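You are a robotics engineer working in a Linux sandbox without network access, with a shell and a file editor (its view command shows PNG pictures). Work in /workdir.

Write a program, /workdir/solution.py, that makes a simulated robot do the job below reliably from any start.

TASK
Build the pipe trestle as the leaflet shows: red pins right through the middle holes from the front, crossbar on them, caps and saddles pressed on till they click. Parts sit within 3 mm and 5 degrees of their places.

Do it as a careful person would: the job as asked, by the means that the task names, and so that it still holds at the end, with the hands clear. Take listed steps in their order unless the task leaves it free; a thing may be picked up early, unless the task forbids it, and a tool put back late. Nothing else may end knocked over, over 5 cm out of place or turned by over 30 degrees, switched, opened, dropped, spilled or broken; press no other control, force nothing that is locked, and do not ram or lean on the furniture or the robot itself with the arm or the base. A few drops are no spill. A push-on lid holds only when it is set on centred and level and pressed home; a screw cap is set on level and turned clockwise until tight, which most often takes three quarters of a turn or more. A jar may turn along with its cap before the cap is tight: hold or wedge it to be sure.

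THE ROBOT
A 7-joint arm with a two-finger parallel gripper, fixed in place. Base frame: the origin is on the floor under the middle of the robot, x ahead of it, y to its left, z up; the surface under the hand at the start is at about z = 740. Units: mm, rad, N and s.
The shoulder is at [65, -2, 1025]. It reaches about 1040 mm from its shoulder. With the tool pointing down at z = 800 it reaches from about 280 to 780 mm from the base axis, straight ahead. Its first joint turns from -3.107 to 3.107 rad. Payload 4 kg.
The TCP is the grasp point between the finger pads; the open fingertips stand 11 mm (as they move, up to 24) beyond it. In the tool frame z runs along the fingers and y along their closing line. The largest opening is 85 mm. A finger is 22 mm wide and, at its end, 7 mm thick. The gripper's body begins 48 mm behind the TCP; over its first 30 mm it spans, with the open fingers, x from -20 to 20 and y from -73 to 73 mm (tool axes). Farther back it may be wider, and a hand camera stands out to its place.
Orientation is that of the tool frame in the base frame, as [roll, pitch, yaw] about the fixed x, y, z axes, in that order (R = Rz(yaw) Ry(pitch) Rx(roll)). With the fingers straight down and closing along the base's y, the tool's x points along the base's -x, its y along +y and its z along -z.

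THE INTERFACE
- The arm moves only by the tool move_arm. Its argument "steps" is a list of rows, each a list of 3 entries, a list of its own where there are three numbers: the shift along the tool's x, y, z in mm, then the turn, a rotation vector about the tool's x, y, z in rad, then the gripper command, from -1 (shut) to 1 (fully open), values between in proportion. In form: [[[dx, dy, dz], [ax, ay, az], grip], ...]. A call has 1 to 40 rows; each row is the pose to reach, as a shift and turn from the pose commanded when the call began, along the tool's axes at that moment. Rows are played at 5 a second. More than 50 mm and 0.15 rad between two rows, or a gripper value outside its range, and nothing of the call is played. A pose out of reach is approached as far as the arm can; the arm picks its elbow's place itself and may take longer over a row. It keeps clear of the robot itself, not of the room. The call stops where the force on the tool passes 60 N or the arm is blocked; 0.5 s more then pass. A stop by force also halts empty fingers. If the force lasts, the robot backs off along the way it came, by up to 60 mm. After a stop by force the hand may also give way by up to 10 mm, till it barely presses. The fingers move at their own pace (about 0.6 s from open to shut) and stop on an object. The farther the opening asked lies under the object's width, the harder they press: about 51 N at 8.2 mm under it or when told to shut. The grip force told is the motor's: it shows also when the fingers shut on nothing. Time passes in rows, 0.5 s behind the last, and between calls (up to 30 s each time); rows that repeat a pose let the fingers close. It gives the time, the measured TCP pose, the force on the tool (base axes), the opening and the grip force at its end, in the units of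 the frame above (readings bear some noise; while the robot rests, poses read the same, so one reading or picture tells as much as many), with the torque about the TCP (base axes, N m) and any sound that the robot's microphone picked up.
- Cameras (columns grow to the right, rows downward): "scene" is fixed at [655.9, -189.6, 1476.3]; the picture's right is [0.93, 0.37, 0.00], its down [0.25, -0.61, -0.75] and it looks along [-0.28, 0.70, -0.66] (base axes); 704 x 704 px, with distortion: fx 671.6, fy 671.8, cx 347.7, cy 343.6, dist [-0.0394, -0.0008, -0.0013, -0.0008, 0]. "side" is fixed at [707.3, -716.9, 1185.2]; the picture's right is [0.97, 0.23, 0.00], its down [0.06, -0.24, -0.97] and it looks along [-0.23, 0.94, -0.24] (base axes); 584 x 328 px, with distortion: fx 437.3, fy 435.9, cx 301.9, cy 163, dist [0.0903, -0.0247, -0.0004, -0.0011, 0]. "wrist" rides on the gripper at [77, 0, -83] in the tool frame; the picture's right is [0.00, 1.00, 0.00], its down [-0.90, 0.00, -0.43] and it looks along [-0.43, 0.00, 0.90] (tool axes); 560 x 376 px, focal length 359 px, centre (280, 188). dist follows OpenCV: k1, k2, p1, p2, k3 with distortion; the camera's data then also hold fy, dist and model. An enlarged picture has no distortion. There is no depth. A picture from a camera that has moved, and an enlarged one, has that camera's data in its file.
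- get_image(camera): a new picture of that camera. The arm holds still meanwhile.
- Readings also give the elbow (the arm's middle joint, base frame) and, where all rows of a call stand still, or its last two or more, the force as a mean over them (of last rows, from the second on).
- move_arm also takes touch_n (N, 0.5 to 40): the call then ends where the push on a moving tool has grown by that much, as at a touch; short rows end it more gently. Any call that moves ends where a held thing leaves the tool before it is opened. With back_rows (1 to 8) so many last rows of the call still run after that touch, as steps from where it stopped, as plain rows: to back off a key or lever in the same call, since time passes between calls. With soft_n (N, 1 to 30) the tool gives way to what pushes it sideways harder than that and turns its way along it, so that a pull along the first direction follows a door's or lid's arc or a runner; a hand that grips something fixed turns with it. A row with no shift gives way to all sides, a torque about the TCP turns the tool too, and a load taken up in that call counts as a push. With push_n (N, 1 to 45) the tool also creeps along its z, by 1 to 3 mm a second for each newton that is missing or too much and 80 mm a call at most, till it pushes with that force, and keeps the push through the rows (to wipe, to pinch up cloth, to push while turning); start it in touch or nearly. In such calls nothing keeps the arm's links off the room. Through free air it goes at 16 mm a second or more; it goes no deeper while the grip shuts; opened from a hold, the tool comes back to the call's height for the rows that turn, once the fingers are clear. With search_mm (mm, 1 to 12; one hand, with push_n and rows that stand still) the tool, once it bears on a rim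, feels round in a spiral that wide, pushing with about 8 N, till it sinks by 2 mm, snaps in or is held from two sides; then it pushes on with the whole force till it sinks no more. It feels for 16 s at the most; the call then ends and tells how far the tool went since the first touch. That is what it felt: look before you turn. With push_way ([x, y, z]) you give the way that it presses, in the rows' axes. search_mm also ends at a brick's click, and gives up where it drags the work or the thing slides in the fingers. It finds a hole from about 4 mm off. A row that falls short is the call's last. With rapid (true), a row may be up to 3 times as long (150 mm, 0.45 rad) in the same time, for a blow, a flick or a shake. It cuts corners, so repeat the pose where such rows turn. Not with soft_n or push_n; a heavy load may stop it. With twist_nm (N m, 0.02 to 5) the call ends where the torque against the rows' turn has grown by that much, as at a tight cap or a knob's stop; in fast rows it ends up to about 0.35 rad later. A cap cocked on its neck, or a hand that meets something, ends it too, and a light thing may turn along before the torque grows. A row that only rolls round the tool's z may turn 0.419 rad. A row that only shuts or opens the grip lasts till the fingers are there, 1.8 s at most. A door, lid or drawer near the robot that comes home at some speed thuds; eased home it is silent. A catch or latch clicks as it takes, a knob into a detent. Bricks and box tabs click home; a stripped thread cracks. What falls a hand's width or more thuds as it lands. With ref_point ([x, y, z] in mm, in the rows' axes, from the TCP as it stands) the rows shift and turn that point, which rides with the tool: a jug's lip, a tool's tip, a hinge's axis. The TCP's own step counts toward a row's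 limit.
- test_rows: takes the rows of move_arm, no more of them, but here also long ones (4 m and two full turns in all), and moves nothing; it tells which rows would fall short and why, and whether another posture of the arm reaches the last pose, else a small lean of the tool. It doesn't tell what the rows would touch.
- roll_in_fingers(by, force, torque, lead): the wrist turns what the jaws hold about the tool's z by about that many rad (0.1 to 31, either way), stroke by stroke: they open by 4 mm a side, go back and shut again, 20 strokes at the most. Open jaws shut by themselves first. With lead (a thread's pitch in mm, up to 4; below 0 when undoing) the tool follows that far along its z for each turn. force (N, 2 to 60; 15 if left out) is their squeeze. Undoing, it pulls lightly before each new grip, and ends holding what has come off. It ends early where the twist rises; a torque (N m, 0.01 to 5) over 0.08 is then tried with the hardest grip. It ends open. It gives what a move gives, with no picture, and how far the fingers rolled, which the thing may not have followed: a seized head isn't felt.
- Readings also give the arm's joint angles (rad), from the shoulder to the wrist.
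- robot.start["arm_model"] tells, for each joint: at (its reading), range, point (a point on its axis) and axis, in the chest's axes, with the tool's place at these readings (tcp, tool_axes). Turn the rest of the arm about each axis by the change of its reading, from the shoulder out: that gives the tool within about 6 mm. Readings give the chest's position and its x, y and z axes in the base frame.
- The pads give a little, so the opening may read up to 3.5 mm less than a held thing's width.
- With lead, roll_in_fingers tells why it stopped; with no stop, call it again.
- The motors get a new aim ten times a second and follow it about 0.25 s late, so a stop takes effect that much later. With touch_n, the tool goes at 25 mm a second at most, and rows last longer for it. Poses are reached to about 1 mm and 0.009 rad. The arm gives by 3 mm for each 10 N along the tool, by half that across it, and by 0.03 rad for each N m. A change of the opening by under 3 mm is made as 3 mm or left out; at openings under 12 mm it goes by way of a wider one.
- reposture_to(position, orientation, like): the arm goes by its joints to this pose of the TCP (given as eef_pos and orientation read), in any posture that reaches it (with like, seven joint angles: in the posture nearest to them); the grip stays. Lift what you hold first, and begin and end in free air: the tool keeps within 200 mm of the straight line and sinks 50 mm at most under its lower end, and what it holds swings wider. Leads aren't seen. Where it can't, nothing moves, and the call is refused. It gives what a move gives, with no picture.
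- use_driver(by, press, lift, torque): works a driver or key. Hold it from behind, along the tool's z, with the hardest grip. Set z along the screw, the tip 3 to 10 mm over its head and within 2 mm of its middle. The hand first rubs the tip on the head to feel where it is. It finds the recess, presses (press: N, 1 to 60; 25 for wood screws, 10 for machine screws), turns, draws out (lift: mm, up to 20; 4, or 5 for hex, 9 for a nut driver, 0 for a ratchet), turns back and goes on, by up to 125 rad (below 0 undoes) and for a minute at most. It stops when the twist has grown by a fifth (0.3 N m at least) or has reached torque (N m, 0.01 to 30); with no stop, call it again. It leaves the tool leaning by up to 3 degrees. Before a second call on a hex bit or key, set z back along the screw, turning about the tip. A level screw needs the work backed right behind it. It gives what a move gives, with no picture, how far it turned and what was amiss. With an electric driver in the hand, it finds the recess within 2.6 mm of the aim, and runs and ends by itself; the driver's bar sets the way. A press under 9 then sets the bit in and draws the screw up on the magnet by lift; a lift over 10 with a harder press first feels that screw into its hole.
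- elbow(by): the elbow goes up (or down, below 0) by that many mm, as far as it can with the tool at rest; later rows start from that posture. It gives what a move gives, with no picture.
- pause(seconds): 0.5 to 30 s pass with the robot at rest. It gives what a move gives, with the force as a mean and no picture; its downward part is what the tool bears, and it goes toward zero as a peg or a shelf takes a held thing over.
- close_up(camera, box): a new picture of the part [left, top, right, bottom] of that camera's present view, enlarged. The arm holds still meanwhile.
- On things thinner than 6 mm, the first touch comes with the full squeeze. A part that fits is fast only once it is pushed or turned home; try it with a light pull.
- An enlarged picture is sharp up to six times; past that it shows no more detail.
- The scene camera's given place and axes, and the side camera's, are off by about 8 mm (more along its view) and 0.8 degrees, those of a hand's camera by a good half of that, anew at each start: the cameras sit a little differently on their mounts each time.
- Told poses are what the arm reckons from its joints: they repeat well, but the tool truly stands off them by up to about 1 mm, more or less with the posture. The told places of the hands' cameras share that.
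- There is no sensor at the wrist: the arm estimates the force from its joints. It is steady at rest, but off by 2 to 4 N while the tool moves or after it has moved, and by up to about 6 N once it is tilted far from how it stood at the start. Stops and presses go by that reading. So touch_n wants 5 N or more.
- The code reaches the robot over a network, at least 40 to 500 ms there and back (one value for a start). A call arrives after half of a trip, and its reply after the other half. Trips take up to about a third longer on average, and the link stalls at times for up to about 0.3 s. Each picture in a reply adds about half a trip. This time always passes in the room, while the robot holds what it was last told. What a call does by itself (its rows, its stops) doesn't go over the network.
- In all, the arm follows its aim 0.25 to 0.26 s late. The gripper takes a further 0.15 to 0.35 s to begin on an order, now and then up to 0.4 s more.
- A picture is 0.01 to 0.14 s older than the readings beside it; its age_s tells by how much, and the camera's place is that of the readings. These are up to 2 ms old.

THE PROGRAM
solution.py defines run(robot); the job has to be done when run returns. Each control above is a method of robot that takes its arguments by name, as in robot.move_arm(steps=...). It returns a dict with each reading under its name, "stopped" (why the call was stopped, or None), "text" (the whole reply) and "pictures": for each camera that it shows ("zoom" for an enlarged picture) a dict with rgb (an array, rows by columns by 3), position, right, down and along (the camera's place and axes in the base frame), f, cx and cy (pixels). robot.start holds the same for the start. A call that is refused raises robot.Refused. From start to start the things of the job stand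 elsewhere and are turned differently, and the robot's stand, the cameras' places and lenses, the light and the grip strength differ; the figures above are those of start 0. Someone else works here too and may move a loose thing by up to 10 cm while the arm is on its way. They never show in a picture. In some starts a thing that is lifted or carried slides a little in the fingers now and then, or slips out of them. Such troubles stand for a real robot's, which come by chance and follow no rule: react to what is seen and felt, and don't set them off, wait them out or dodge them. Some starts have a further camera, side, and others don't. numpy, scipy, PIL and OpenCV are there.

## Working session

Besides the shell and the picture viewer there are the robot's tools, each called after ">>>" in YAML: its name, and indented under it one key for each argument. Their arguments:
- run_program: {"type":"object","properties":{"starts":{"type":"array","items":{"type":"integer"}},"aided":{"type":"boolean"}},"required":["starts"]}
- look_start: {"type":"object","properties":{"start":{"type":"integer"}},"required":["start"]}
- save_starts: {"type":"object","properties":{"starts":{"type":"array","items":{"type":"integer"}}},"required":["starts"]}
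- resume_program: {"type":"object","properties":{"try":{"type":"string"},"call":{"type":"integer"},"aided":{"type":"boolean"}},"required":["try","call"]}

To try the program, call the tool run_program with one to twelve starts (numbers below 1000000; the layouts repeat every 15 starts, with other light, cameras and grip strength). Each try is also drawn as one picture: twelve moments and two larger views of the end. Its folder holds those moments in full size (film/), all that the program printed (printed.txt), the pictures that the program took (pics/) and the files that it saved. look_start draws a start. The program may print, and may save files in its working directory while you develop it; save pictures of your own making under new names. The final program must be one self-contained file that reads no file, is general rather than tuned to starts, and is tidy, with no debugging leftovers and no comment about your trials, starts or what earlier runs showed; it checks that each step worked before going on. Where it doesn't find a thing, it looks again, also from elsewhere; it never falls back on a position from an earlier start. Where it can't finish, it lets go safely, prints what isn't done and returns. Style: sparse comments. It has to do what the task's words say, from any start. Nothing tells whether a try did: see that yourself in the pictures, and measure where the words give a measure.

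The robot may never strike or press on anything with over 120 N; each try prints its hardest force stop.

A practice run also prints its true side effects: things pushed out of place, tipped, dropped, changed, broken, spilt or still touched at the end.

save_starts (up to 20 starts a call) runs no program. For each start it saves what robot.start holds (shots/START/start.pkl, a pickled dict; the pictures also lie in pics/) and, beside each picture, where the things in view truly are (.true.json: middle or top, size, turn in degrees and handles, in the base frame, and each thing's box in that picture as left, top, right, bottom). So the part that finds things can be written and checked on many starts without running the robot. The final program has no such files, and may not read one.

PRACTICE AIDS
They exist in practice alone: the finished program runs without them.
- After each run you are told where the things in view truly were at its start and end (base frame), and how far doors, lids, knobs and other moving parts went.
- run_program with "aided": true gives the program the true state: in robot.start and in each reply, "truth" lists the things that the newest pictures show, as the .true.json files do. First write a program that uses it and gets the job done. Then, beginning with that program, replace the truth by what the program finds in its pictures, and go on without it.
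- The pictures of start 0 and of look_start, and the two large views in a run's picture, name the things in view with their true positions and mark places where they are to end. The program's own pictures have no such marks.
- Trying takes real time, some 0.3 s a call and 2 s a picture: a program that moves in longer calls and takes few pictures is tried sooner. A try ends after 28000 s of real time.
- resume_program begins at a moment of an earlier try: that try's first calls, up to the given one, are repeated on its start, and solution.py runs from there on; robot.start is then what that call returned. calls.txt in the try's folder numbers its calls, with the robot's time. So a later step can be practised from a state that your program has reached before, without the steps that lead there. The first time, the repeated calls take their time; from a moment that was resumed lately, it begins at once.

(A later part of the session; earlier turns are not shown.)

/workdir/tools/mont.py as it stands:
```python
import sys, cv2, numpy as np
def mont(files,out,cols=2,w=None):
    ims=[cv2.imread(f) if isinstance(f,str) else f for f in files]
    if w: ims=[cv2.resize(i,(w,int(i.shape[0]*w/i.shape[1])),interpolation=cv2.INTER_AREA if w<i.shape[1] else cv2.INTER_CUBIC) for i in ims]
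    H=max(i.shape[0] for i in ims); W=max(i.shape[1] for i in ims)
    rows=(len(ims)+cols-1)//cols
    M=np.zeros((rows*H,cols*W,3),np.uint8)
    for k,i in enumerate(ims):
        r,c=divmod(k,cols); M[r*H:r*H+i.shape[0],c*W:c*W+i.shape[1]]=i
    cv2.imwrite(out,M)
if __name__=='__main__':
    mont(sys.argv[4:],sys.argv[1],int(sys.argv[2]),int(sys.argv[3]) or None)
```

View /workdir/runs/037_start206/film.png

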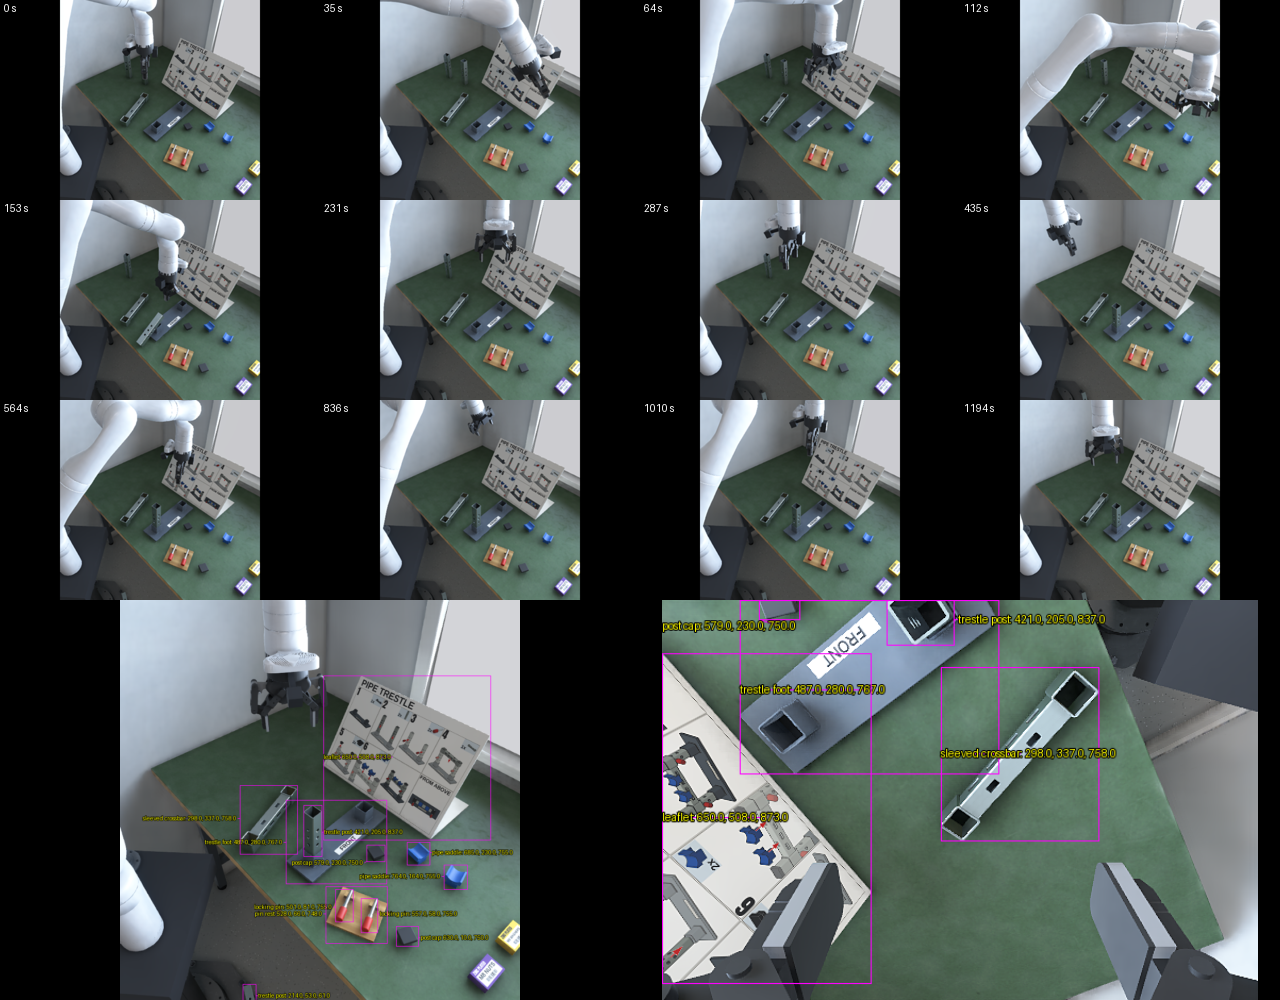

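```bash
cd /workdir/runs/037_start194; n=$(grep -n "could not be gripped" log.txt | head -1 | cut -d: -f1); sed -n "$((n-19)),$((n))p" log.txt | grep -v "hold swung\|hold sunk\|views \|search \|thing \|blotch" | cut -c1-200; cd ../037_start197;  n=$(grep -n "swung too far" log.txt | head -1 | cut -d: -f1); sed -n "$((n-16)),$((n))p" log.txt | grep -v "views \|search \|thing \|blotch" | cut -c1-200; n=$(grep -n "did not stay" log.txt | head -1 | cut -d: -f1); sed -n "$((n-24)),$((n))p" log.txt | grep -v "views \|search \|thing \|blotch" | cut -c1-200; python3 /workdir/tools/mont.py /workdir/tmp/a.png 1 1400 study9.jpg ../037_start194/study1.jpg
```

```text
[144]   mv t=278 3 [ 512.9 -112.5  865.7] err [ 2.  -0.2  1. ] [  1. -14.  -3.] F [-0. -0. -0.] w 29.20 j3,7 0.38 -2.54   
[145]   mv t=279 6 [ 513.3 -121.9  909.5] err [-1.  -0.2 -0.2] [ 0.  5. -1.] F [-1. -2. -1.] w 29.20 j3,7 0.41 -2.57   
[146]   mv t=281 5 [ 559.8 -124.   897.8] err [-0.4  0.4 -0.5] [-2. -2.  0.] F [-3. -2.  0.] w 29.20 j3,7 0.40 -2.60   
[147] fit#43 pin (482.4 -105.3 845.4) yaw 83.6 tilt 0.1 sc 1.00 ev 32 
[147] !! misfit left pin short -0.10 aside 1.70 askew 0.36 score 1.00 clicked False
[147] plan right pin cost inf rests 12 direct True w 18 [ 0. -4.  0.] lean 180.00 side -1.00
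[147] awkward pin [  0. -10.   0.] cost 136.13 askew 0.00
[148]   mv t=289 23 [ 608.6 -250.8  835.3] err [-1.   0.2  0.4] [-2. -0. -2.] F [-3. -0.  1.] w 34.50 j3,7 -0.04 -1.01   
[149] fit#44 pin (629.5 -166.2 749.0) yaw -13.2 tilt 0.0 sc 0.92 ev 44 
[149] fit#45 pin (629.5 -166.2 749.0) yaw -13.2 tilt 0.0 sc 0.92 ev 44 
[150]   mv t=290 2 [ 611.2 -240.4  816.8] err [-0.8  0.3 -0.8] [-2. -0. -0.] F [-3. -1.  0.] w 34.50 j3,7 -0.05 -1.00   
[151]   mv t=293 4 [ 617.  -215.6  773.8] err [-0.7  0.8 -0.5] [-1.  2.  1.] F [-3. -1.  1.] w 34.50 j3,7 -0.05 -0.98 {'touch_n': 10}  
[152]   mv t=294 4 [ 617.  -216.   774.2] err [-0.7  0.4 -0.1] [-4.  0. -0.] F [-4. -1.  1.] w 34.50 j3,7 -0.05 -0.98   
[153]   mv t=295 4 [ 617.7 -216.8  773.9] err [-0.8  0.  -0.5] [-2. -0. -0.] F [-2. -0.  2.] w 34.50 j3,7 -0.05 -0.98   
[154] fit#46 pin (629.7 -166.2 749.0) yaw -13.2 tilt 0.0 sc 0.99 ev 34 
[154] fit#47 pin (629.7 -166.1 749.0) yaw -13.1 tilt 0.0 sc 0.97 ev 33 
[155]   mv t=297 3 [ 617.7 -217.   774.4] err [-0.  -0.6  0.1] [-2. -0. -0.] F [-2. -1.  1.] w 0.00 j3,7 -0.05 -0.98   
[156]   mv t=299 3 [ 618.4 -216.6  774.7] err [ 0.7 -0.2  0.4] [-2. -0. -0.] F [-2.  0.  1.] w 34.10 j3,7 -0.05 -0.99   
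[157]   mv t=301 6 [ 613.1 -239.2  813.6] err [-0.2 -0.8 -0.1] [-0.  0.  0.] F [-2. -0. -1.] w 34.10 j3,7 -0.07 -1.01   
[157] !! trouble right pin the pin could not be gripped
[254]   mv t=564 8 [373.6 385.9 824.9] err [0.  0.1 1.1] [ 9. -4. -2.] F [ 1. -1.  0.] w 17.60 j3,7 -0.26 -0.97   
[255]   mv t=568 17 [412.7 520.6 970. ] err [-0.2 -1.5  1.2] [ 9.  2. -3.] F [ 0. -1.  0.] w 17.60 j3,7 -0.46 -0.52   
[256] fit#72 post (440.6 548.4 837.0) yaw 132.9 tilt 0.0 sc 1.00 ev 89 
[256] fit#73 post (440.6 548.4 837.0) yaw 132.9 tilt 0.0 sc 1.00 ev 89 
[256] fit#74 post (440.6 548.4 837.0) yaw 132.9 tilt 0.0 sc 1.00 ev 89 
[258]   mv t=573 15 [521.8 623.8 868.1] err [-0.5 -0.4  1.7] [ 9. -0.  4.] F [ 1. -0. -1.] w 17.60 j3,7 -0.23 -0.27   
[259] fit#75 pin (498.9 602.4 846.8) yaw 133.1 tilt 0.5 sc 0.84 ev 21 
[259] hold sunk pin shift [-0.46  0.14  1.63] turn [0. 0. 0.] sc 0.84 ev 20
[259] hold swung pin shift [-1.14  0.19  2.33] turn [0. 0. 0.] sc 0.76 ev 16
[259] hold swung pin shift [-1.    0.22  3.7 ] turn [-0.    6.09 -0.  ] sc 0.92 ev 24
[259] hold swung pin shift [-1.12  0.23  3.93] turn [0.   6.22 0.  ] sc 0.95 ev 26
[259] hold swung pin shift [-1.16  0.26  4.08] turn [-0.    6.38  0.  ] sc 0.92 ev 24
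[259] hold swung pin shift [0.46 0.22 4.95] turn [ 0.   14.08 -0.  ] sc 0.82 ev 17
[259] hold swung pin shift [1.23 0.17 5.21] turn [ 0.   17.04 -0.  ] sc 0.82 ev 17
[259] hold swung pin shift [ 0.53  0.02 12.01] turn [-0.   26.06 -0.  ] sc 0.60 ev 7
[259] hold chosen pin shift [-1.12  0.23  3.93] turn [0.   6.22 0.  ] sc 0.60 ev 7
[259] !! trouble right pin the pin has swung too far in the fingers
[482]   mv t=1086 2 [568.6 262.4 819.8] err [-0.1 -0.7 -0.3] [1. 1. 2.] F [-0. -2. -1.] w 41.60 j3,7 0.06 -1.37   
[483]   mv t=1088 4 [580.3 285.4 776.5] err [ 0.5 -0.1 -0.3] [ 0. -1.  3.] F [-1. -2.  1.] w 41.60 j3,7 -0.00 -1.31 {'touch_n': 10}  
[484]   mv t=1090 4 [580.1 285.4 776.8] err [ 0.3 -0.1 -0. ] [ 0. -1.  3.] F [-1. -2.  1.] w 41.60 j3,7 -0.00 -1.31   
[485] fit#141 cap (585.2 296.9 750.5) yaw -26.4 tilt 180.0 sc 0.85 ev 42 
[485] fit#142 cap (585.2 297.0 750.5) yaw -26.4 tilt 180.0 sc 0.85 ev 42 
[486]   mv t=1092 3 [580.1 285.3 776.8] err [ 0.3 -0.2 -0. ] [ 0. -1.  3.] F [-1. -2.  1.] w 25.20 j3,7 -0.00 -1.31   
[487]   mv t=1094 4 [580.  285.5 816.9] err [0.2 0.  0.1] [ 0. -1.  3.] F [ 2. -1. -1.] w 25.20 j3,7 0.08 -1.44   
[488]   mv t=1099 22 [410.2 296.5 842.1] err [-0.1  0.6  0.3] [-3.  1. -1.] F [ 0. -0.  0.] w 25.20 j3,7 0.95 -2.08   
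[489]   mv t=1102 11 [432.6 349.8 814.5] err [-0.4 -0.3 -0.1] [ 3. -3. -0.] F [-1. -0. -1.] w 25.20 j3,7 0.90 -2.00   
[490] fit#143 cap (449.6 329.7 793.4) yaw 40.2 tilt 90.0 sc 0.36 ev -6 
[490] hold sunk cap shift [-7.34  0.1   4.24] turn [0. 0. 0.] sc 0.36 ev -5
[490] hold swung cap shift [-1.79 -0.39  6.42] turn [0. 0. 0.] sc 0.82 ev 27
[490] hold chosen cap shift [-1.79 -0.39  6.42] turn [0. 0. 0.] sc 0.82 ev 27
[491]   mv t=1104 4 [429.4 353.  809.3] err [-0.3 -0.4 -0.1] [ 3. -3. -0.] F [-2. -0. -0.] w 25.20 j3,7 0.89 -2.01   
[492]   mv t=1107 18 [429.6 353.4 770.9] err [-0.1  0.  11.5] [-3. -7. -2.] F [-0. -0.  1.] w 25.20 j3,7 0.87 -2.05 {'touch_n': 6} stopped in row 16: the force on the tool changed by as much as was as
[493]   mv t=1109 3 [429.5 353.4 771.1] err [-0.1  0.   0.2] [1. 9. 1.] F [-0. -0. -0.] w 34.00 j3,7 0.87 -2.04   
[494]   mv t=1111 6 [404.3 383.2 793.9] err [-0.1  0.   0.3] [-2.  7. -0.] F [-1. -1. -1.] w 34.00 j3,7 0.86 -2.03   
[496]   mv t=1118 22 [413.6 368.1 984.2] err [ 1.4 -0.3  0.4] [3. 6. 2.] F [-1.  0. -0.] w 85.30 j3,7 -0.03 -0.93   
[497]   mv t=1123 22 [423.9 345.7 983.6] err [ 1.2 -0.7 -0.2] [1. 3. 5.] F [-1. -0. -0.] w 85.30 j3,7 -0.57 0.99   
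[498]   mv t=1126 12 [427.7 337.9 983.9] err [ 1.5 -0.5  0.1] [1. 9. 1.] F [-0. -1. -0.] w 85.30 j3,7 -0.83 1.69   
[501]   mv t=1134 23 [471.5 345.8 983.6] err [ 2.2 -0.5 -0.2] [2. 3. 5.] F [-0. -1. -0.] w 85.30 j3,7 0.24 0.12   
[503]   mv t=1140 23 [456.  304.1 982.9] err [ 1.7 -1.  -0.9] [3. 9. 2.] F [-1. -0. -0.] w 85.30 j3,7 0.77 -1.70   
[504] study#9 cap [450. 330. 757.] -> None 
[504] !! trouble right cap the cap did not stay where it was put
```

View /workdir/tmp/a.png

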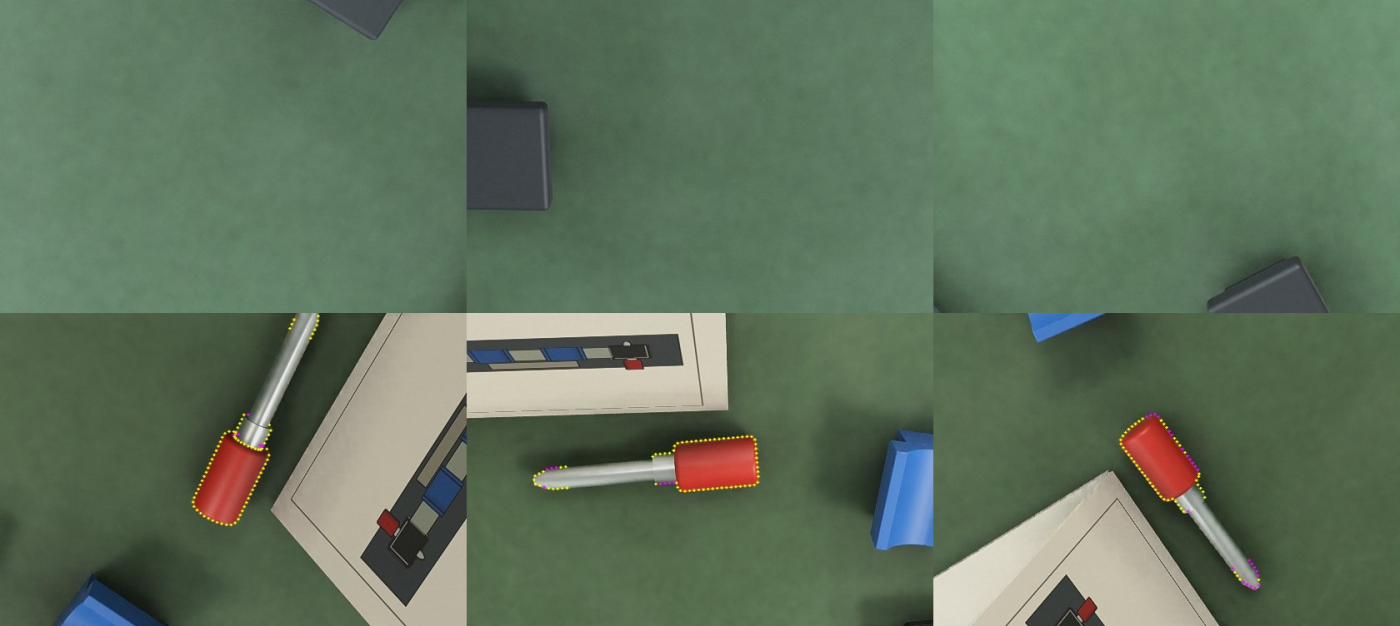

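```bash
cd /workdir && cat tools/build.py && python3 tools/build.py final && awk 'length>120 {print FILENAME":"FNR": "length": "$0}' solution.py | cut -c1-170; python3 -m pyflakes solution.py 2>/dev/null; grep -n "log\b\|log_\|dbg" solution.py
```

```text
#!/usr/bin/env python3
"""build.py [final|dev|aided]"""
import sys,glob,re
mode=sys.argv[1] if len(sys.argv)>1 else 'dev'
src=''.join(open(f).read() for f in sorted(glob.glob('/workdir/dev/p[0-9]_*.py')))
if mode=='final':
    src=''.join(l for l in src.splitlines(True) if '#dbg' not in l)
else:
    src+='\n\n'+open('/workdir/dev/log.py').read()
    for extra in sys.argv[2:]: src+='\n\n'+open('/workdir/dev/'+extra+'.py').read()
compile(src,'solution.py','exec')
open('/workdir/solution.py','w').write(src); print(mode,len(src.splitlines()),'lines')
final 1908 lines
solution.py:180: 131:         edges += [oblong(19.6, 8.5, frame((x, -15 * s, 18)) @ turn(EX, s * np.pi / 2), DARK, corner=2) for x in (-54, -18, 18, 54)]
solution.py:216: 125:     edges = [oblong(420, 300, frame(), ANY, step=16, sides=(0, 1, 2)), oblong(420, 300, frame(), LIGHT, step=12, sides=(3,))]
solution.py:424: 125:     return shifts[(agreement(group, [view], everything, shifts) - .1 * np.tanh(np.linalg.norm(shifts, axis=1) / 6)).argmax()]
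solution.py:515: 125:     """With the elbow up: the arm's stretch, the wrist's twist and bend, the hand's roll and the room to the stand's mast."""
solution.py:528: 124:     return stretch, np.arccos(dot(hinge, side)), np.arccos(dot(forearm, z)), np.arctan2(dot(hinge, x), -dot(hinge, y)), room
solution.py:744: 123:                 position=self.T[:3, 3].tolist(), orientation=Rotation.from_matrix(self.T[:3, :3]).as_euler("xyz").tolist(),
solution.py:794: 123:                 total[:, y:y + h, x:x + w] += np.stack([a / weight, b / weight, np.ones_like(a)]) * valid[y:y + h, x:x + w]
solution.py:876: 125:     return np.interp(np.median(steps) if thing.kind == "pin" else np.mean(steps), (4, 14), (.3, 1)) if len(steps) > 4 else .7
solution.py:915: 132:         free = cv2.remap(view.free_of(masks_of(known, () if kind == "cap" else ("foot",))), np.float32(uv), None, cv2.INTER_NEAREST)
solution.py:919: 130:     merit = cv2.GaussianBlur(share, (0, 0), (5 if kind == "pin" else 8) / cell) - 1.3 * cv2.GaussianBlur(share, (0, 0), 35 / cell)
solution.py:931: 124:     tops = [carry(T, corners(box))[:, 2].max() for T, box in solids if hidden(point[None], point - 500 * EZ, [(T, box)])[0]]
solution.py:983: 127:     layers = Layers(views, masks_of(known, ("foot", "leaflet")) if masked else [], *area, cell, 1.2 * SHAPES[kind].radius + 10)
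solution.py:995: 131:     for T, yaw in itertools.product(as_fallen(kind, floors) + as_leaning(kind, floors), np.arange(0, 2 * np.pi, 9 / shape.radius)):
solution.py:1074: 123:         self.count, self.depth, self.clicks, self.way, self.lead, self.standoff = count, depth, clicks, way, lead, standoff
solution.py:1078: 121:         self.nudges = nudges or [frame((x, y, 0)) for x, y in ((0, 0), (0, 0), (1.5, 0), (-1.5, 0), (0, 1.5), (0, -1.5))]
solution.py:1088: 128:     pin=Kind("pin", 2, [((0, y, 0), 0, 18, bite, cost + 60 - 10 * bite) for y, cost in ((-4, 0), (-10, 10)) for bite in (6, 4)],
solution.py:1219: 122:         if not a[2] < low[2] < b[2] - 40 or clearance(rise, arm.solids(), fixed).min() < min(self.gap(arm.aim) - 1.5, 10):
solution.py:1223: 131:             gaps = np.min([clearance(frame(EZ * z) @ across, arm.solids(), fixed) for z in (-self.sag() / 2, 40, 80, 120)], axis=0)
solution.py:1327: 125:             [from_polar((middle + bearing * less - 360 * aside / radius, radius * nearer, TABLE_Z + 360, aside, -lean, spin))
solution.py:1387: 126:         found = found or search("leaflet", [scene, *views], [self.foot], TABLE_AREA, as_laid_out("leaflet"), ON_TABLE, 5.0, 1)
solution.py:1439: 123:             self.things += [t for t in doubtful[kind][:count] if t.score > CERTAIN and t.evidence > 20 and t.T[2, 2] > .99]
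solution.py:1448: 124:                 leads += [(merit + .2, point, None) for merit, point in blotches(kind, views, self.things, area, count + 1)]
solution.py:1526: 134:         cost[fine] = np.where(gap > 1.5, 50 * lean[fine] * (1 + lean[fine]) + 8 * twist + roll ** 2 + 60 / np.maximum(gap, 1), np.inf)
solution.py:1528: 121:             cost += 80 * ((np.linalg.norm(poses[:, :3, 3] - T[:3, 3], axis=1) < 15) & (poses[:, :3, 0] @ T[:3, 0] > .95))
solution.py:1573: 127:         seats = np.array([self.efforts(part, place.goal @ S, shifts=shifts, most_lean=.6) + cost for S, cost in kind.variants])
solution.py:1595: 129:         for grip, lean, twist, back in itertools.product(KIT[part.kind].grips, np.linspace(-.48, .48, 9), twists, (0, 3, 6, 10)):
solution.py:1600: 127:             options += [(costs[k], grip, width, poses[k], backed(grip.poses[k], back)) for k in np.flatnonzero(costs < np.inf)]
solution.py:1667: 138:             part.T = shifted(part.T, align([part], view, self.things, level_shifts(12 if turning == 0 else 8)[:, [0, 2, 1]] @ axes.T / 2))
solution.py:1692: 121:         costs = self.effort(part, np.array([shifted(T @ G, 3 * EZ) for T, _ in rests]).reshape(-1, 4, 4), self.arm.width)
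solution.py:1732: 122:             moved = [Thing(t.kind, pivot @ turn(EZ, push / (2.5 * place.x)) @ inverse(pivot) @ t.T) for t in self.built()]
solution.py:1790: 122:                    zip(part.T @ push.poses, self.effort(part, part.T @ push.poses, push.width, [way * (travel + 3)], .5))]
solution.py:1800: 126:         arm.slide(shifted(T, way * (travel + 18 if kind.clicks else travel + 9)), 3, touch_n=8 if place.kind == "pin" else 12)
solution.py:1838: 125:         return sorted(self.loose(place.kind), key=lambda t: (t.T[2, 2] > .999, np.linalg.norm(t.middle - place.goal[:3, 3])))
```

```bash
cd /workdir && wc -l solution.py && awk 'length>120 {print FILENAME": "FNR": "length}' dev/p[0-9]_*.py && ls runs | tail -20
```

```text
1908 solution.py
dev/p1_shapes.py: 180: 131
dev/p1_shapes.py: 216: 125
dev/p2_fit.py: 170: 125
dev/p3_arm.py: 32: 125
dev/p3_arm.py: 45: 124
dev/p3_arm.py: 262: 123
dev/p4_find.py: 48: 123
dev/p4_find.py: 130: 125
dev/p4_find.py: 169: 132
dev/p4_find.py: 173: 130
dev/p4_find.py: 186: 124
dev/p4_find.py: 238: 127
dev/p4_find.py: 251: 131
dev/p5_grips.py: 30: 123
dev/p5_grips.py: 34: 121
dev/p5_grips.py: 44: 128
dev/p6_scout.py: 63: 122
dev/p6_scout.py: 67: 131
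dev/p6_scout.py: 173: 125
dev/p6_scout.py: 234: 126
dev/p6_scout.py: 288: 123
dev/p6_scout.py: 297: 124
dev/p6_scout.py: 319: 141
dev/p7_build.py: 24: 134
dev/p7_build.py: 26: 121
dev/p7_build.py: 71: 127
dev/p7_build.py: 83: 263
dev/p7_build.py: 94: 129
dev/p7_build.py: 99: 127
dev/p7_build.py: 168: 138
dev/p7_build.py: 195: 121
dev/p7_build.py: 236: 122
dev/p7_build.py: 296: 122
dev/p7_build.py: 306: 126
dev/p7_build.py: 329: 155
dev/p7_build.py: 346: 125
036_start186
036_start187
036_start188
036_start189
036_start190
036_start191
036_start192
036_start193
037_start194
037_start195
037_start196
037_start197
037_start198
037_start199
037_start201
037_start202
037_start203
037_start204
037_start205
037_start206
```

```bash
cd /workdir && cat dev/p1_shapes.py dev/p2_fit.py
```

```text
"""Builds the pipe trestle: posts, pins, crossbar, caps and saddles, in the leaflet's order."""
import contextlib
import itertools

import cv2
import numpy as np
from scipy.spatial.transform import Rotation

EX, EY, EZ = np.eye(3)
TABLE_Z = 740.0

# Sizes of the kit (mm). In the foot's frame x runs along it and the front is at -y.
POST_X, SADDLE_X = 100.0, 36.0
PLATE_TOP, SOCKET_TOP, POST_LENGTH, MIDDLE_HOLE = 12.0, 54.0, 170.0, 95.0
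PIN_SEAT, PIN_TIP, PIN_REST = 38.0, 68.0, 6.0
BAR_TOP, CAP_PLUG, SADDLE_LEG = 33.0, 12.0, 17.0


def rot(vector):
    return Rotation.from_rotvec(vector).as_matrix()


def rotvec(R):
    return Rotation.from_matrix(R).as_rotvec()


def frame(p=(0, 0, 0), R=None):
    T = np.eye(4)
    T[:3, 3] = p
    if R is not None:
        T[:3, :3] = R
    return T


def turn(axis, angle):
    return frame(R=rot(np.asarray(axis, float) * angle))


def flat(x, y, z, yaw):
    return frame((x, y, z), rot(EZ * yaw))


def inverse(T):
    return frame(-T[:3, :3].T @ T[:3, 3], T[:3, :3].T)


def carry(T, points):
    return np.asarray(points, float) @ T[:3, :3].T + T[:3, 3]


def shifted(T, by):
    return frame(T[:3, 3] + by, T[:3, :3])


def unit(v):
    return v / (np.linalg.norm(v, axis=-1, keepdims=True) + 1e-12)


def wrap(angle):
    return (angle + np.pi) % (2 * np.pi) - np.pi


def yaw_of(T):
    return np.arctan2(T[1, 0], T[0, 0])


def apart(A, B):
    """Distance and angle between two poses."""
    return np.linalg.norm(A[:3, 3] - B[:3, 3]), np.linalg.norm(rotvec(A[:3, :3].T @ B[:3, :3]))


# ---------------------------------------------------------------- shapes

# Pairs of colour mixes, one of which rises across an edge from outside to inside. ANY takes whatever change there is.
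ANY, LIGHT, DARK, BLUE, RED = np.tile([(0, 0, 0), (.59, .59, .59), (-.59, -.59, -.59), (-.3, -.7, 1), (1, -1.3, 0)], 2)
BLACK = np.array([1, -2, 1, -.1, -.1, -.25])


def span(x, y, z):
    """A box as its low and high corner; a single number is a width about zero."""
    return np.array([(-s / 2, s / 2) if np.isscalar(s) else s for s in (x, y, z)], float).T


def corners(box):
    return np.array(list(itertools.product(*box.T)))


def rounded(box, r, axes=(0, 1, 2)):
    """Hull points of a box with its edges rounded across the given axes."""
    mask = np.isin(np.arange(3), axes)
    ways = unit(np.array([w for w in itertools.product((0, 1, 2), repeat=3) if any(w * mask)]) * mask)
    ways = np.unique(ways.round(6), axis=0)
    middle, half = box.mean(0), (box[1] - box[0]) / 2
    return np.vstack([middle + s * (half - r * mask + r * ways) for s in corners(span(2, 2, 2))])


def lathe(*rings):
    """Hull points of a solid of revolution about y, from (y, radius) rings."""
    a = np.linspace(0, 2 * np.pi, 32, endpoint=False)
    return np.vstack([np.c_[r * np.cos(a), np.full_like(a, y), r * np.sin(a)] for y, r in rings])


def loop(points, inward, T, colour):
    """Edge samples on the xy plane of T, as rows of point, tangent, inward way, facing way and colour."""
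    inward = inward @ T[:3, :3].T
    facing = np.tile(T[:3, 2], (len(points), 1))
    return np.hstack([carry(T, points), np.cross(inward, facing), inward, facing, np.tile(colour, (len(points), 1))])


def oblong(w, h, T, colour, step=3.0, corner=3.0, sides=(0, 1, 2, 3)):
    points, inward = [], []
    for side in sides:
        out, along = rot(EZ * side * np.pi / 2)[:, :2].T
        depth, length = (w, h) if side % 2 == 0 else (h, w)
        for s in np.linspace(corner - length / 2, length / 2 - corner, max(2, int(length / step))):
            points.append(out * depth / 2 + along * s)
            inward.append(-out)
    return loop(np.array(points), np.array(inward), T, colour)


def circle(r, T, colour, count=10):
    a = np.linspace(0, 2 * np.pi, count, endpoint=False)
    out = np.c_[np.cos(a), np.sin(a), 0 * a]
    return loop(out * r, -out, T, colour)


class Shape:
    """Convex pieces that make the outline, drawn edges, and boxes that hide things and stand in the way.

    rests are the ways it can lie on the table, as turns in degrees about x and y; the first is the usual one.
    mark holds points that stand out from what lies a distance to either side along x, and that distance.
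    """

    def __init__(self, pieces, edges, boxes, symmetry=1, rests=((0, 0),), mark=None):
        self.pieces, self.boxes, self.symmetry, self.mark = pieces, boxes, symmetry, mark
        self.edges = np.vstack(edges) if edges else np.zeros((0, 18))
        self.turns = [turn(EZ, 2 * np.pi * k / symmetry) for k in range(symmetry)]
        self.rests = [rot(np.radians((*rest, 0))) for rest in rests]
        self.corners = np.vstack([corners(b) for b in boxes])
        self.hull = np.vstack([points for points, _ in pieces]) if pieces else self.corners
        self.middle = (self.corners.min(0) + self.corners.max(0)) / 2
        self.radius = np.linalg.norm(self.corners - self.middle, axis=1).max()

    def resting(self, R, xy=(0, 0), floor=0.0):
        """The pose, turned by R, with the middle over xy and the lowest point this far over the table."""
        return frame((*(xy - (R @ self.middle)[:2]), TABLE_Z + floor - (self.hull @ R[2]).min()), R)


def foot_shape():
    edges = [oblong(90.3, 18.3, frame((0, -30, PLATE_TOP + .2)), LIGHT, corner=2)]
    boxes = [span(300, 90, (0, PLATE_TOP))]
    for x in (-POST_X, POST_X):
        edges.append(oblong(33.8, 33.8, frame((x, 0, SOCKET_TOP)), DARK, step=4, corner=4))
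        boxes.append(span((x - 19, x + 19), 38, (PLATE_TOP, SOCKET_TOP)))
    edges.append(oblong(299.6, 89.6, frame((0, 0, PLATE_TOP - .5)), ANY, step=8))
    return Shape([], edges, boxes)


def post_shape():
    body = span(30, 30, (0, POST_LENGTH))
    edges = []
    for end in (frame((0, 0, POST_LENGTH)), turn(EX, np.pi)):
        edges += [oblong(30.1, 30.1, end, ANY, corner=4), oblong(26, 26, end, DARK, step=2)]
    for side, z in itertools.product(range(4), (MIDDLE_HOLE - 25, MIDDLE_HOLE, MIDDLE_HOLE + 25)):
        edges.append(circle(4.7, turn(EZ, side * np.pi / 2) @ frame((15, 0, z)) @ turn(EY, np.pi / 2), ANY, 14))
    return Shape([(rounded(body, 3, (0, 1)), ANY)], edges, [body], 4, ((0, 0), (90, 0), (180, 0)))


def bar_shape():
    tube = span(163, 30, (3, BAR_TOP))
    pieces, boxes = [(rounded(tube, 2.5, (1, 2)), ANY)], [tube]
    edges = [oblong(160, 28.4, frame((0, 0, BAR_TOP - .3)), LIGHT, step=5, sides=(1, 3))]
    for s in (-1, 1):
        sleeve = span((s * POST_X - 18.5, s * POST_X + 18.5), 37, (0, 36))
        pieces.append((rounded(sleeve, 3, (0, 1)), ANY))
        boxes.append(sleeve)
        for end in (frame((s * POST_X, 0, 36)), frame((s * POST_X, 0, 0)) @ turn(EX, np.pi)):
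            edges += [oblong(37.1, 37.1, end, ANY, corner=4), oblong(32.4, 32.4, end, DARK)]
        edges.append(oblong(16.6, 8.6, frame((s * SADDLE_X, 0, BAR_TOP)), DARK, step=2, corner=2))
        edges += [oblong(19.6, 8.5, frame((x, -15 * s, 18)) @ turn(EX, s * np.pi / 2), DARK, corner=2) for x in (-54, -18, 18, 54)]
    slots = [(s * SADDLE_X + x, y, BAR_TOP) for s in (-1, 1) for x in (-4, 0, 4) for y in range(-4, 5)]
    return Shape(pieces, edges, boxes, 2, ((0, 0), (90, 0), (180, 0)), (slots, 16))


def pin_shape():
    """The shaft mirrors its surroundings, so only its collar and tip count toward the outline."""
    pieces = [(lathe((-15, 7.3), (-14.5, 8.5), (-13.2, 9), (13.2, 9), (14.5, 8.5), (15, 7.3)), RED),
              (lathe((15, 5.5), (23, 5.5)), ANY), (lathe((23, 4), (57, 4)), None),
              (lathe((56, 3.9), (62, 3.9), (PIN_TIP, 1.5)), ANY)]
    edges = [circle(5.5, frame((0, 15, 0)) @ turn(EX, -np.pi / 2), -RED, 24),
             circle(8.9, frame((0, -13.8, 0)) @ turn(EX, np.pi / 2), ANY, 36)]
    boxes = [span(18, (-14, 15), 18), span(7.5, (15, PIN_TIP), 7.5)]
    return Shape(pieces, edges, boxes, 1, ((0, 0), (-5.3, 0)), (np.outer(range(20, 62, 3), EY), 8))


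def cap_shape():
    head, plug = span(34, 34, (CAP_PLUG, 21)), span(25, 25, (0, CAP_PLUG))
    pieces = [(rounded(head, 2), BLACK), (rounded(plug, 1), BLACK)]
    return Shape(pieces, [], [head, plug], 4, ((0, 0), (72, 0), (90, 0), (180, 0)))


def saddle_shape():
    profile = [(0, 21.5), (5, 22.2), (10, 24.6), (13, 27.2), (15.7, 31), (20, 31)]
    pieces = []
    for s in (-1, 1):
        for (x0, z0), (x1, z1) in zip(profile, profile[1:]):
            section = [(x0, SADDLE_LEG), (x1, SADDLE_LEG), (x1, z1), (x0, z0)]
            pieces.append((np.array([(s * x, y, z) for x, z in section for y in (-18.4, 18.4)]), BLUE))
        section = [(18.4, SADDLE_LEG), (15.4, SADDLE_LEG), (15.4, 4), (17.4, 0), (18.4, 0)]
        pieces.append((np.array([(x, s * y, z) for y, z in section for x in (-14, 14)], float), BLUE))
    boxes = [span(40, 37, (SADDLE_LEG, 31))] + [span(28, y, (0, SADDLE_LEG)) for y in ((-18.5, -15.5), (15.5, 18.5))]
    return Shape(pieces, [], boxes, 2, ((0, 0), (90, 0), (0, 90), (0, 70), (180, 0)))


def leaflet_shape():
    edges = [oblong(420, 300, frame(), ANY, step=16, sides=(0, 1, 2)), oblong(420, 300, frame(), LIGHT, step=12, sides=(3,))]
    return Shape([], edges, [span(420, (-150, -90), (-10.5, 0)), span(420, (-90, 150), (-10.5, 0))], rests=((60, 0),))


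SHAPES = dict(foot=foot_shape(), post=post_shape(), crossbar=bar_shape(), pin=pin_shape(),
              cap=cap_shape(), saddle=saddle_shape(), leaflet=leaflet_shape())


def tip_reach(width):
    """How far the fingertips stand beyond the TCP at this opening."""
    return np.interp(width, (0, 18, 30, 45, 60, 72, 85), (24, 23.8, 23.2, 21.5, 18.6, 15.4, 11))


def hand_boxes(width):
    """The hand in the tool frame; the first two boxes are the pads."""
    w, tip = width / 2, tip_reach(width)
    finger = [(22, 0, 7, tip - 38, tip), (16, 7, 13.5, tip - 38, tip - 6), (30, 0, 32, tip - 58, tip - 36)]
    boxes = [span(x, sorted((s * (w + a), s * (w + b))), (z0, z1)) for x, a, b, z0, z1 in finger for s in (-1, 1)]
    return boxes + [span(30, 104 + width / 2, (-55, -38)), span(40, 124 + width / 4, (-100, -50)),
                    span(80, 80, (-350, -96)), span((-54, -30), 34, (-126, -81)),
                    span((62, 101), 36, (-120, -80)), span((36, 82), 92, (-178, -104))]


class Thing:
    def __init__(self, kind, T):
        self.kind, self.shape, self.T = kind, SHAPES[kind], T
        self.placed = False
        self.score = self.evidence = 0.0

    @property
    def middle(self):
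        return carry(self.T, self.shape.middle)

    @property
    def body(self):
        """The middle of the thing, or of a pin's handle."""
        return self.T[:3, 3] if self.kind == "pin" else self.middle

    def solids(self):
        return [(self.T, box) for box in self.shape.boxes]


# ---------------------------------------------------------------- fitting shapes to pictures

class Camera:
    """Holds the correction to a camera's told pose, in its own axes, and the table's colour as it shows it."""

    def __init__(self):
        self.fix, self.table = np.eye(4), np.full(3, 128.0)


def sharpness(rgb):
    """By what factor some more blur flattens the strongest edges."""
    def slope(blur):
        grey = cv2.GaussianBlur(rgb.mean(2), (0, 0), blur)
        return cv2.magnitude(cv2.Sobel(grey, -1, 1, 0), cv2.Sobel(grey, -1, 0, 1)) + 1e-3

    fine, coarse = slope(.7), slope(1.5)
    return np.median((fine / coarse)[fine >= np.percentile(fine, 99.5)])


class View:
    def __init__(self, picture, told, camera, hand):
        self.rgb = np.asarray(picture["rgb"], np.float32)
        self.f, self.centre = picture["f"], np.array([picture["cx"], picture["cy"]]) - .5
        if "dist" in picture:
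            K = np.array([[self.f, 0, self.centre[0]], [0, picture.get("fy", self.f), self.centre[1]], [0, 0, 1]])
            plain = K.copy()
            plain[1, 1] = self.f
            self.rgb = cv2.undistort(self.rgb, K, np.asarray(picture["dist"], float), None, plain)
        self.size = np.array(self.rgb.shape[1::-1])
        self.told, self.camera, self.hand = told, camera, hand
        self.smooth = cv2.GaussianBlur(self.rgb, (0, 0), .7)
        self.slack = np.interp(sharpness(self.rgb), (1.4, 1.75), (1.3, .9))

    @property
    def T(self):
        return self.told @ self.camera.fix

    def pixels(self, points):
        Y = carry(inverse(self.T), points)
        return self.centre + self.f * Y[..., :2] / np.maximum(Y[..., 2:], 1.0)

    def scale(self, point):
        """Pixels for each mm at this point."""
        return self.f / max(carry(inverse(self.T), point)[2], 1.0)

    def on_level(self, pixels, z):
        T, offset = self.T, (np.asarray(pixels, float) - self.centre) / self.f
        rays = np.concatenate([offset, np.ones_like(offset[..., :1])], -1) @ T[:3, :3].T
        return T[:3, 3] + rays * (z - T[2, 3]) / np.minimum(rays[..., 2:], -1e-3)

    def inside(self, pixels, border=3):
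        return ((pixels > border) & (pixels < self.size - 1 - border)).all(-1)

    def read(self, pixels):
        grid = np.asarray(pixels, np.float32).reshape(len(pixels), -1, 2)
        values = cv2.remap(self.smooth, grid, None, cv2.INTER_LINEAR, borderMode=cv2.BORDER_REPLICATE)
        return values.reshape(*np.shape(pixels)[:-1], 3)

    def free_of(self, solids):
        """A mask of the pixels that show neither the hand nor one of the solids."""
        mask = np.zeros(self.rgb.shape[:2], np.uint8)
        mask[3:-3, 3:-3] = 1
        for T, box in [*self.hand, *solids]:
            Y = carry(inverse(self.T) @ T, corners(box + [[-1.5], [1.5]]))
            if Y[:, 2].min() > 1:
                uv = np.clip(self.centre + self.f * Y[:, :2] / Y[:, 2:], -2e4, 2e4)
                cv2.fillConvexPoly(mask, cv2.convexHull(uv.round().astype(np.int32)), 0)
        return mask


def hidden(points, eye, solids, grow=0.0):
    """Which points have one of the solids between them and the eye."""
    result = np.zeros(len(points), bool)
    for T, box in solids:
        back = inverse(T)
        start = carry(back, points)
        way = carry(back, eye) - start + 1e-9
        a, b = (box[0] - grow - start) / way, (box[1] + grow - start) / way
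        enter, leave = np.minimum(a, b).max(1), np.maximum(a, b).min(1)
        result |= (enter < leave) & (leave > 0) & (enter < 1)
    return result


def outline(shape, T, view):
    """Samples on the shape's silhouette: points, inward normals in the picture and colours."""
    gap = max(2.5, view.scale(carry(T, shape.middle)) * 1.2, shape.radius * view.scale(T[:3, 3]) / 25)
    hulls = []
    for vertices, colour in shape.pieces:
        X = carry(T, vertices)
        uv = view.pixels(X)
        order = cv2.convexHull(uv.astype(np.float32), returnPoints=False)[:, 0]
        X, uv = X[order], uv[order]
        side = np.roll(uv, -1, 0) - uv
        normal = unit(side[:, ::-1] * (-1, 1))
        normal *= np.sign((normal * (uv.mean(0) - uv)).sum())
        hulls.append((X, uv, np.linalg.norm(side, axis=1), normal, colour))
    found = []
    for X, uv, length, normal, colour in (hull for hull in hulls if hull[4] is not None):
        ends = np.cumsum(length)
        at = np.arange(gap / 2, ends[-1], max(gap, ends[-1] / 400))
        k = np.searchsorted(ends, at)
        points = X[k] + (np.roll(X, -1, 0) - X)[k] * (1 - (ends[k] - at) / length[k])[:, None]
        outside = view.pixels(points) - normal[k] * 1.5
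        free = np.ones(len(k), bool)
        for _, other, _, inward, _ in hulls:
            free &= (outside @ inward.T - (other * inward).sum(1)).min(1) < 0
        found.append(np.hstack([points, normal[k], np.tile(colour, (len(k), 1))])[free])
    return np.vstack(found) if found else np.zeros((0, 11))


def edge_samples(thing, view, solids):
    """The edges of the thing that this view should show."""
    shape, T, eye = thing.shape, thing.T, view.T[:3, 3]
    edges = shape.edges
    points, R = carry(T, edges[:, :3]), T[:3, :3]
    keep = (unit(eye - points) * (edges[:, 9:12] @ R.T)).sum(1) > .22
    keep &= ~hidden(points + edges[:, 9:12] @ R.T * .8, eye, thing.solids(), -.3)
    edges, points = edges[keep], points[keep]
    uv = view.pixels(points)
    normal = unit((view.pixels(points + edges[:, 3:6] @ R.T * .1) - uv)[:, ::-1] * (-1, 1))
    normal *= np.sign((normal * (view.pixels(points + edges[:, 6:9] @ R.T * .1) - uv)).sum(1, keepdims=True))
    samples = np.vstack([np.hstack([points, normal, edges[:, 12:]]), outline(shape, T, view)])
    samples = samples[view.inside(view.pixels(samples[:, :3]))]
    samples = samples[~hidden(samples[:, :3], eye, solids, .2) & ~hidden(samples[:, :3], eye, view.hand, .8)]
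    return samples[:, :3], samples[:, 3:5], samples[:, 5:]


def rise_of(change, colour):
    mixed = (change @ colour.reshape(-1, 2, 3).transpose(0, 2, 1)).max(2)
    return np.where(colour.any(1)[:, None], mixed, np.linalg.norm(change, axis=2))


def find_edges(view, uv, normal, colour, radius):
    """For each sample, the offset along its normal to the likeliest edge, and that edge's strength."""
    step = max(.25, radius / 20)
    lag = max(1, round(.75 / step))
    count = int(radius / step) + 2
    s = np.arange(-count - lag, count + lag + 1) * step
    along = (normal[:, ::-1] * (-1, 1))[:, None, None] * np.array([-1.5, 0, 1.5])[:, None]
    profile = view.read(uv[:, None, None] + s[:, None, None] * normal[:, None, None] + along).mean(2)
    change, s = profile[:, 2 * lag:] - profile[:, :-2 * lag], s[lag:-lag]
    rise = rise_of(change, colour)
    peak = (rise[:, 1:-1] >= rise[:, :-2]) & (rise[:, 1:-1] > rise[:, 2:]) & (rise[:, 1:-1] > 0)
    merit = np.sqrt(np.abs(rise[:, 1:-1])) * peak * np.exp(-.5 * (s[1:-1] / (.7 * radius)) ** 2)
    k, rows = merit.argmax(1) + 1, np.arange(len(uv))
    a, b, c = rise[rows, k - 1], rise[rows, k], rise[rows, k + 1]
    offset = s[k] + step * np.clip(.5 * (a - c) / np.minimum(a - 2 * b + c, -1e-6), -1, 1)
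    return offset, np.where(merit.max(1) > 0, b, 0)


def agreement(group, views, everything, shifts, width=.7):
    """For each shift, how well the edges of a group of things then lie on those seen, give or take a width."""
    merit, count = np.zeros(len(shifts)), 1
    for thing, view in itertools.product(group, views):
        X, normal, colour = edge_samples(thing, view, [s for t in everything if t is not thing for s in t.solids()])
        if len(X):
            uv = view.pixels(X[:, None] + shifts)
            across = normal[:, None] * max(1.0, width * view.scale(thing.middle))
            rise = rise_of(view.read(uv + across) - view.read(uv - across), colour)
            merit += (np.clip(rise, 0, None) / (np.abs(rise) + 15)).sum(0)
            count += len(X)
    return merit / max(count, 20 * len(views))


def align(group, view, everything, shifts):
    """The one of the shifts that fits best; small ones are likelier."""
    log_align(group, view, everything, shifts)  #dbg
    return shifts[(agreement(group, [view], everything, shifts) - .1 * np.tanh(np.linalg.norm(shifts, axis=1) / 6)).argmax()]


def level_shifts(reach):
    steps = np.arange(-reach, reach + .1)
    return np.array([(x, y, 0) for x in steps for y in steps])


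ON_TABLE, LEVEL, ANY_WAY = np.array([(30, 30, 0, 0, 0, .5), (30, 30, 15, 0, 0, .5), (10, 10, 10, .3, .3, .3)])


def fit(things, views, others=(), give=ON_TABLE, radii=(1.5, 1, .7, .5, .5), axes=None, camera_give=None):
    """Moves the things (and with camera_give the views' camera) until their edges lie on those seen.

    give tells how far each may shift and turn, along and about the axes (by default the base's).
    """
    axes = np.eye(3) if axes is None else axes
    spread = np.concatenate([np.tile(give, len(things)), np.zeros(6) if camera_give is None else camera_give])
    free, moved = spread > 0, np.zeros(len(spread))
    for radius in radii:
        rows, errors, limits = [], [], []
        for i, thing in enumerate(things):
            solids = [s for other in [*things, *others] if other is not thing for s in other.solids()]
            seen = met = 0
            for view in views:
                X, normal, colour = edge_samples(thing, view, solids)
                if len(X) < 4:
                    continue
                scale = view.scale(thing.middle)
                reach = max(radius * scale, 1.6)
                offset, strength = find_edges(view, view.pixels(X), normal, colour, reach)
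                ok = strength > 5
                seen += len(X)
                met += (np.clip(strength / 10, 0, 1) * (np.abs(offset) < max(view.slack, .45 * scale))).sum()
                Y, R = carry(inverse(view.T), X), view.T[:3, :3]
                g = np.c_[normal, -(normal * Y[:, :2]).sum(1) / Y[:, 2]] * view.f / Y[:, 2:]
                J = np.zeros((len(X), len(spread)))
                J[:, 6 * i:6 * i + 6] = np.hstack([g @ R.T @ axes, np.cross(X - thing.middle, g @ R.T) @ axes])
                J[:, -6:] = -np.hstack([g, np.cross(Y, g)])
                noise = max(.7, .35 * scale) / np.sqrt(np.clip(strength[ok] / 20, 0, 1))
                rows.append(J[ok] / noise[:, None])
                errors.append(offset[ok] / noise)
                limits.append(max(.3 * reach, .45) / noise)
            thing.score, thing.evidence = met / max(seen, 16), met - .45 * seen
        if not rows:
            return
        J, error, limit = np.vstack(rows)[:, free], np.concatenate(errors), np.concatenate(limits)
        prior, delta = 1 / spread[free] ** 2, np.zeros(free.sum())
        for widen in (2, 1.4, 1, 1):
            weight = 1 / (1 + ((error - J @ delta) / (limit * widen)) ** 2) ** 2
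            delta = np.linalg.solve(J.T @ (J * weight[:, None]) + np.diag(prior),
                                    J.T @ (error * weight) - prior * moved[free])
        change = np.zeros(len(spread))
        change[free] = delta
        moved += change
        for thing, (shift, spin) in zip(things, change.reshape(-1, 2, 3)):
            middle = thing.middle
            thing.T = frame(middle + axes @ shift, rot(axes @ spin)) @ shifted(thing.T, -middle)
        if camera_give is not None:
            views[0].camera.fix = views[0].camera.fix @ frame(change[-6:-3], rot(change[-3:]))
```

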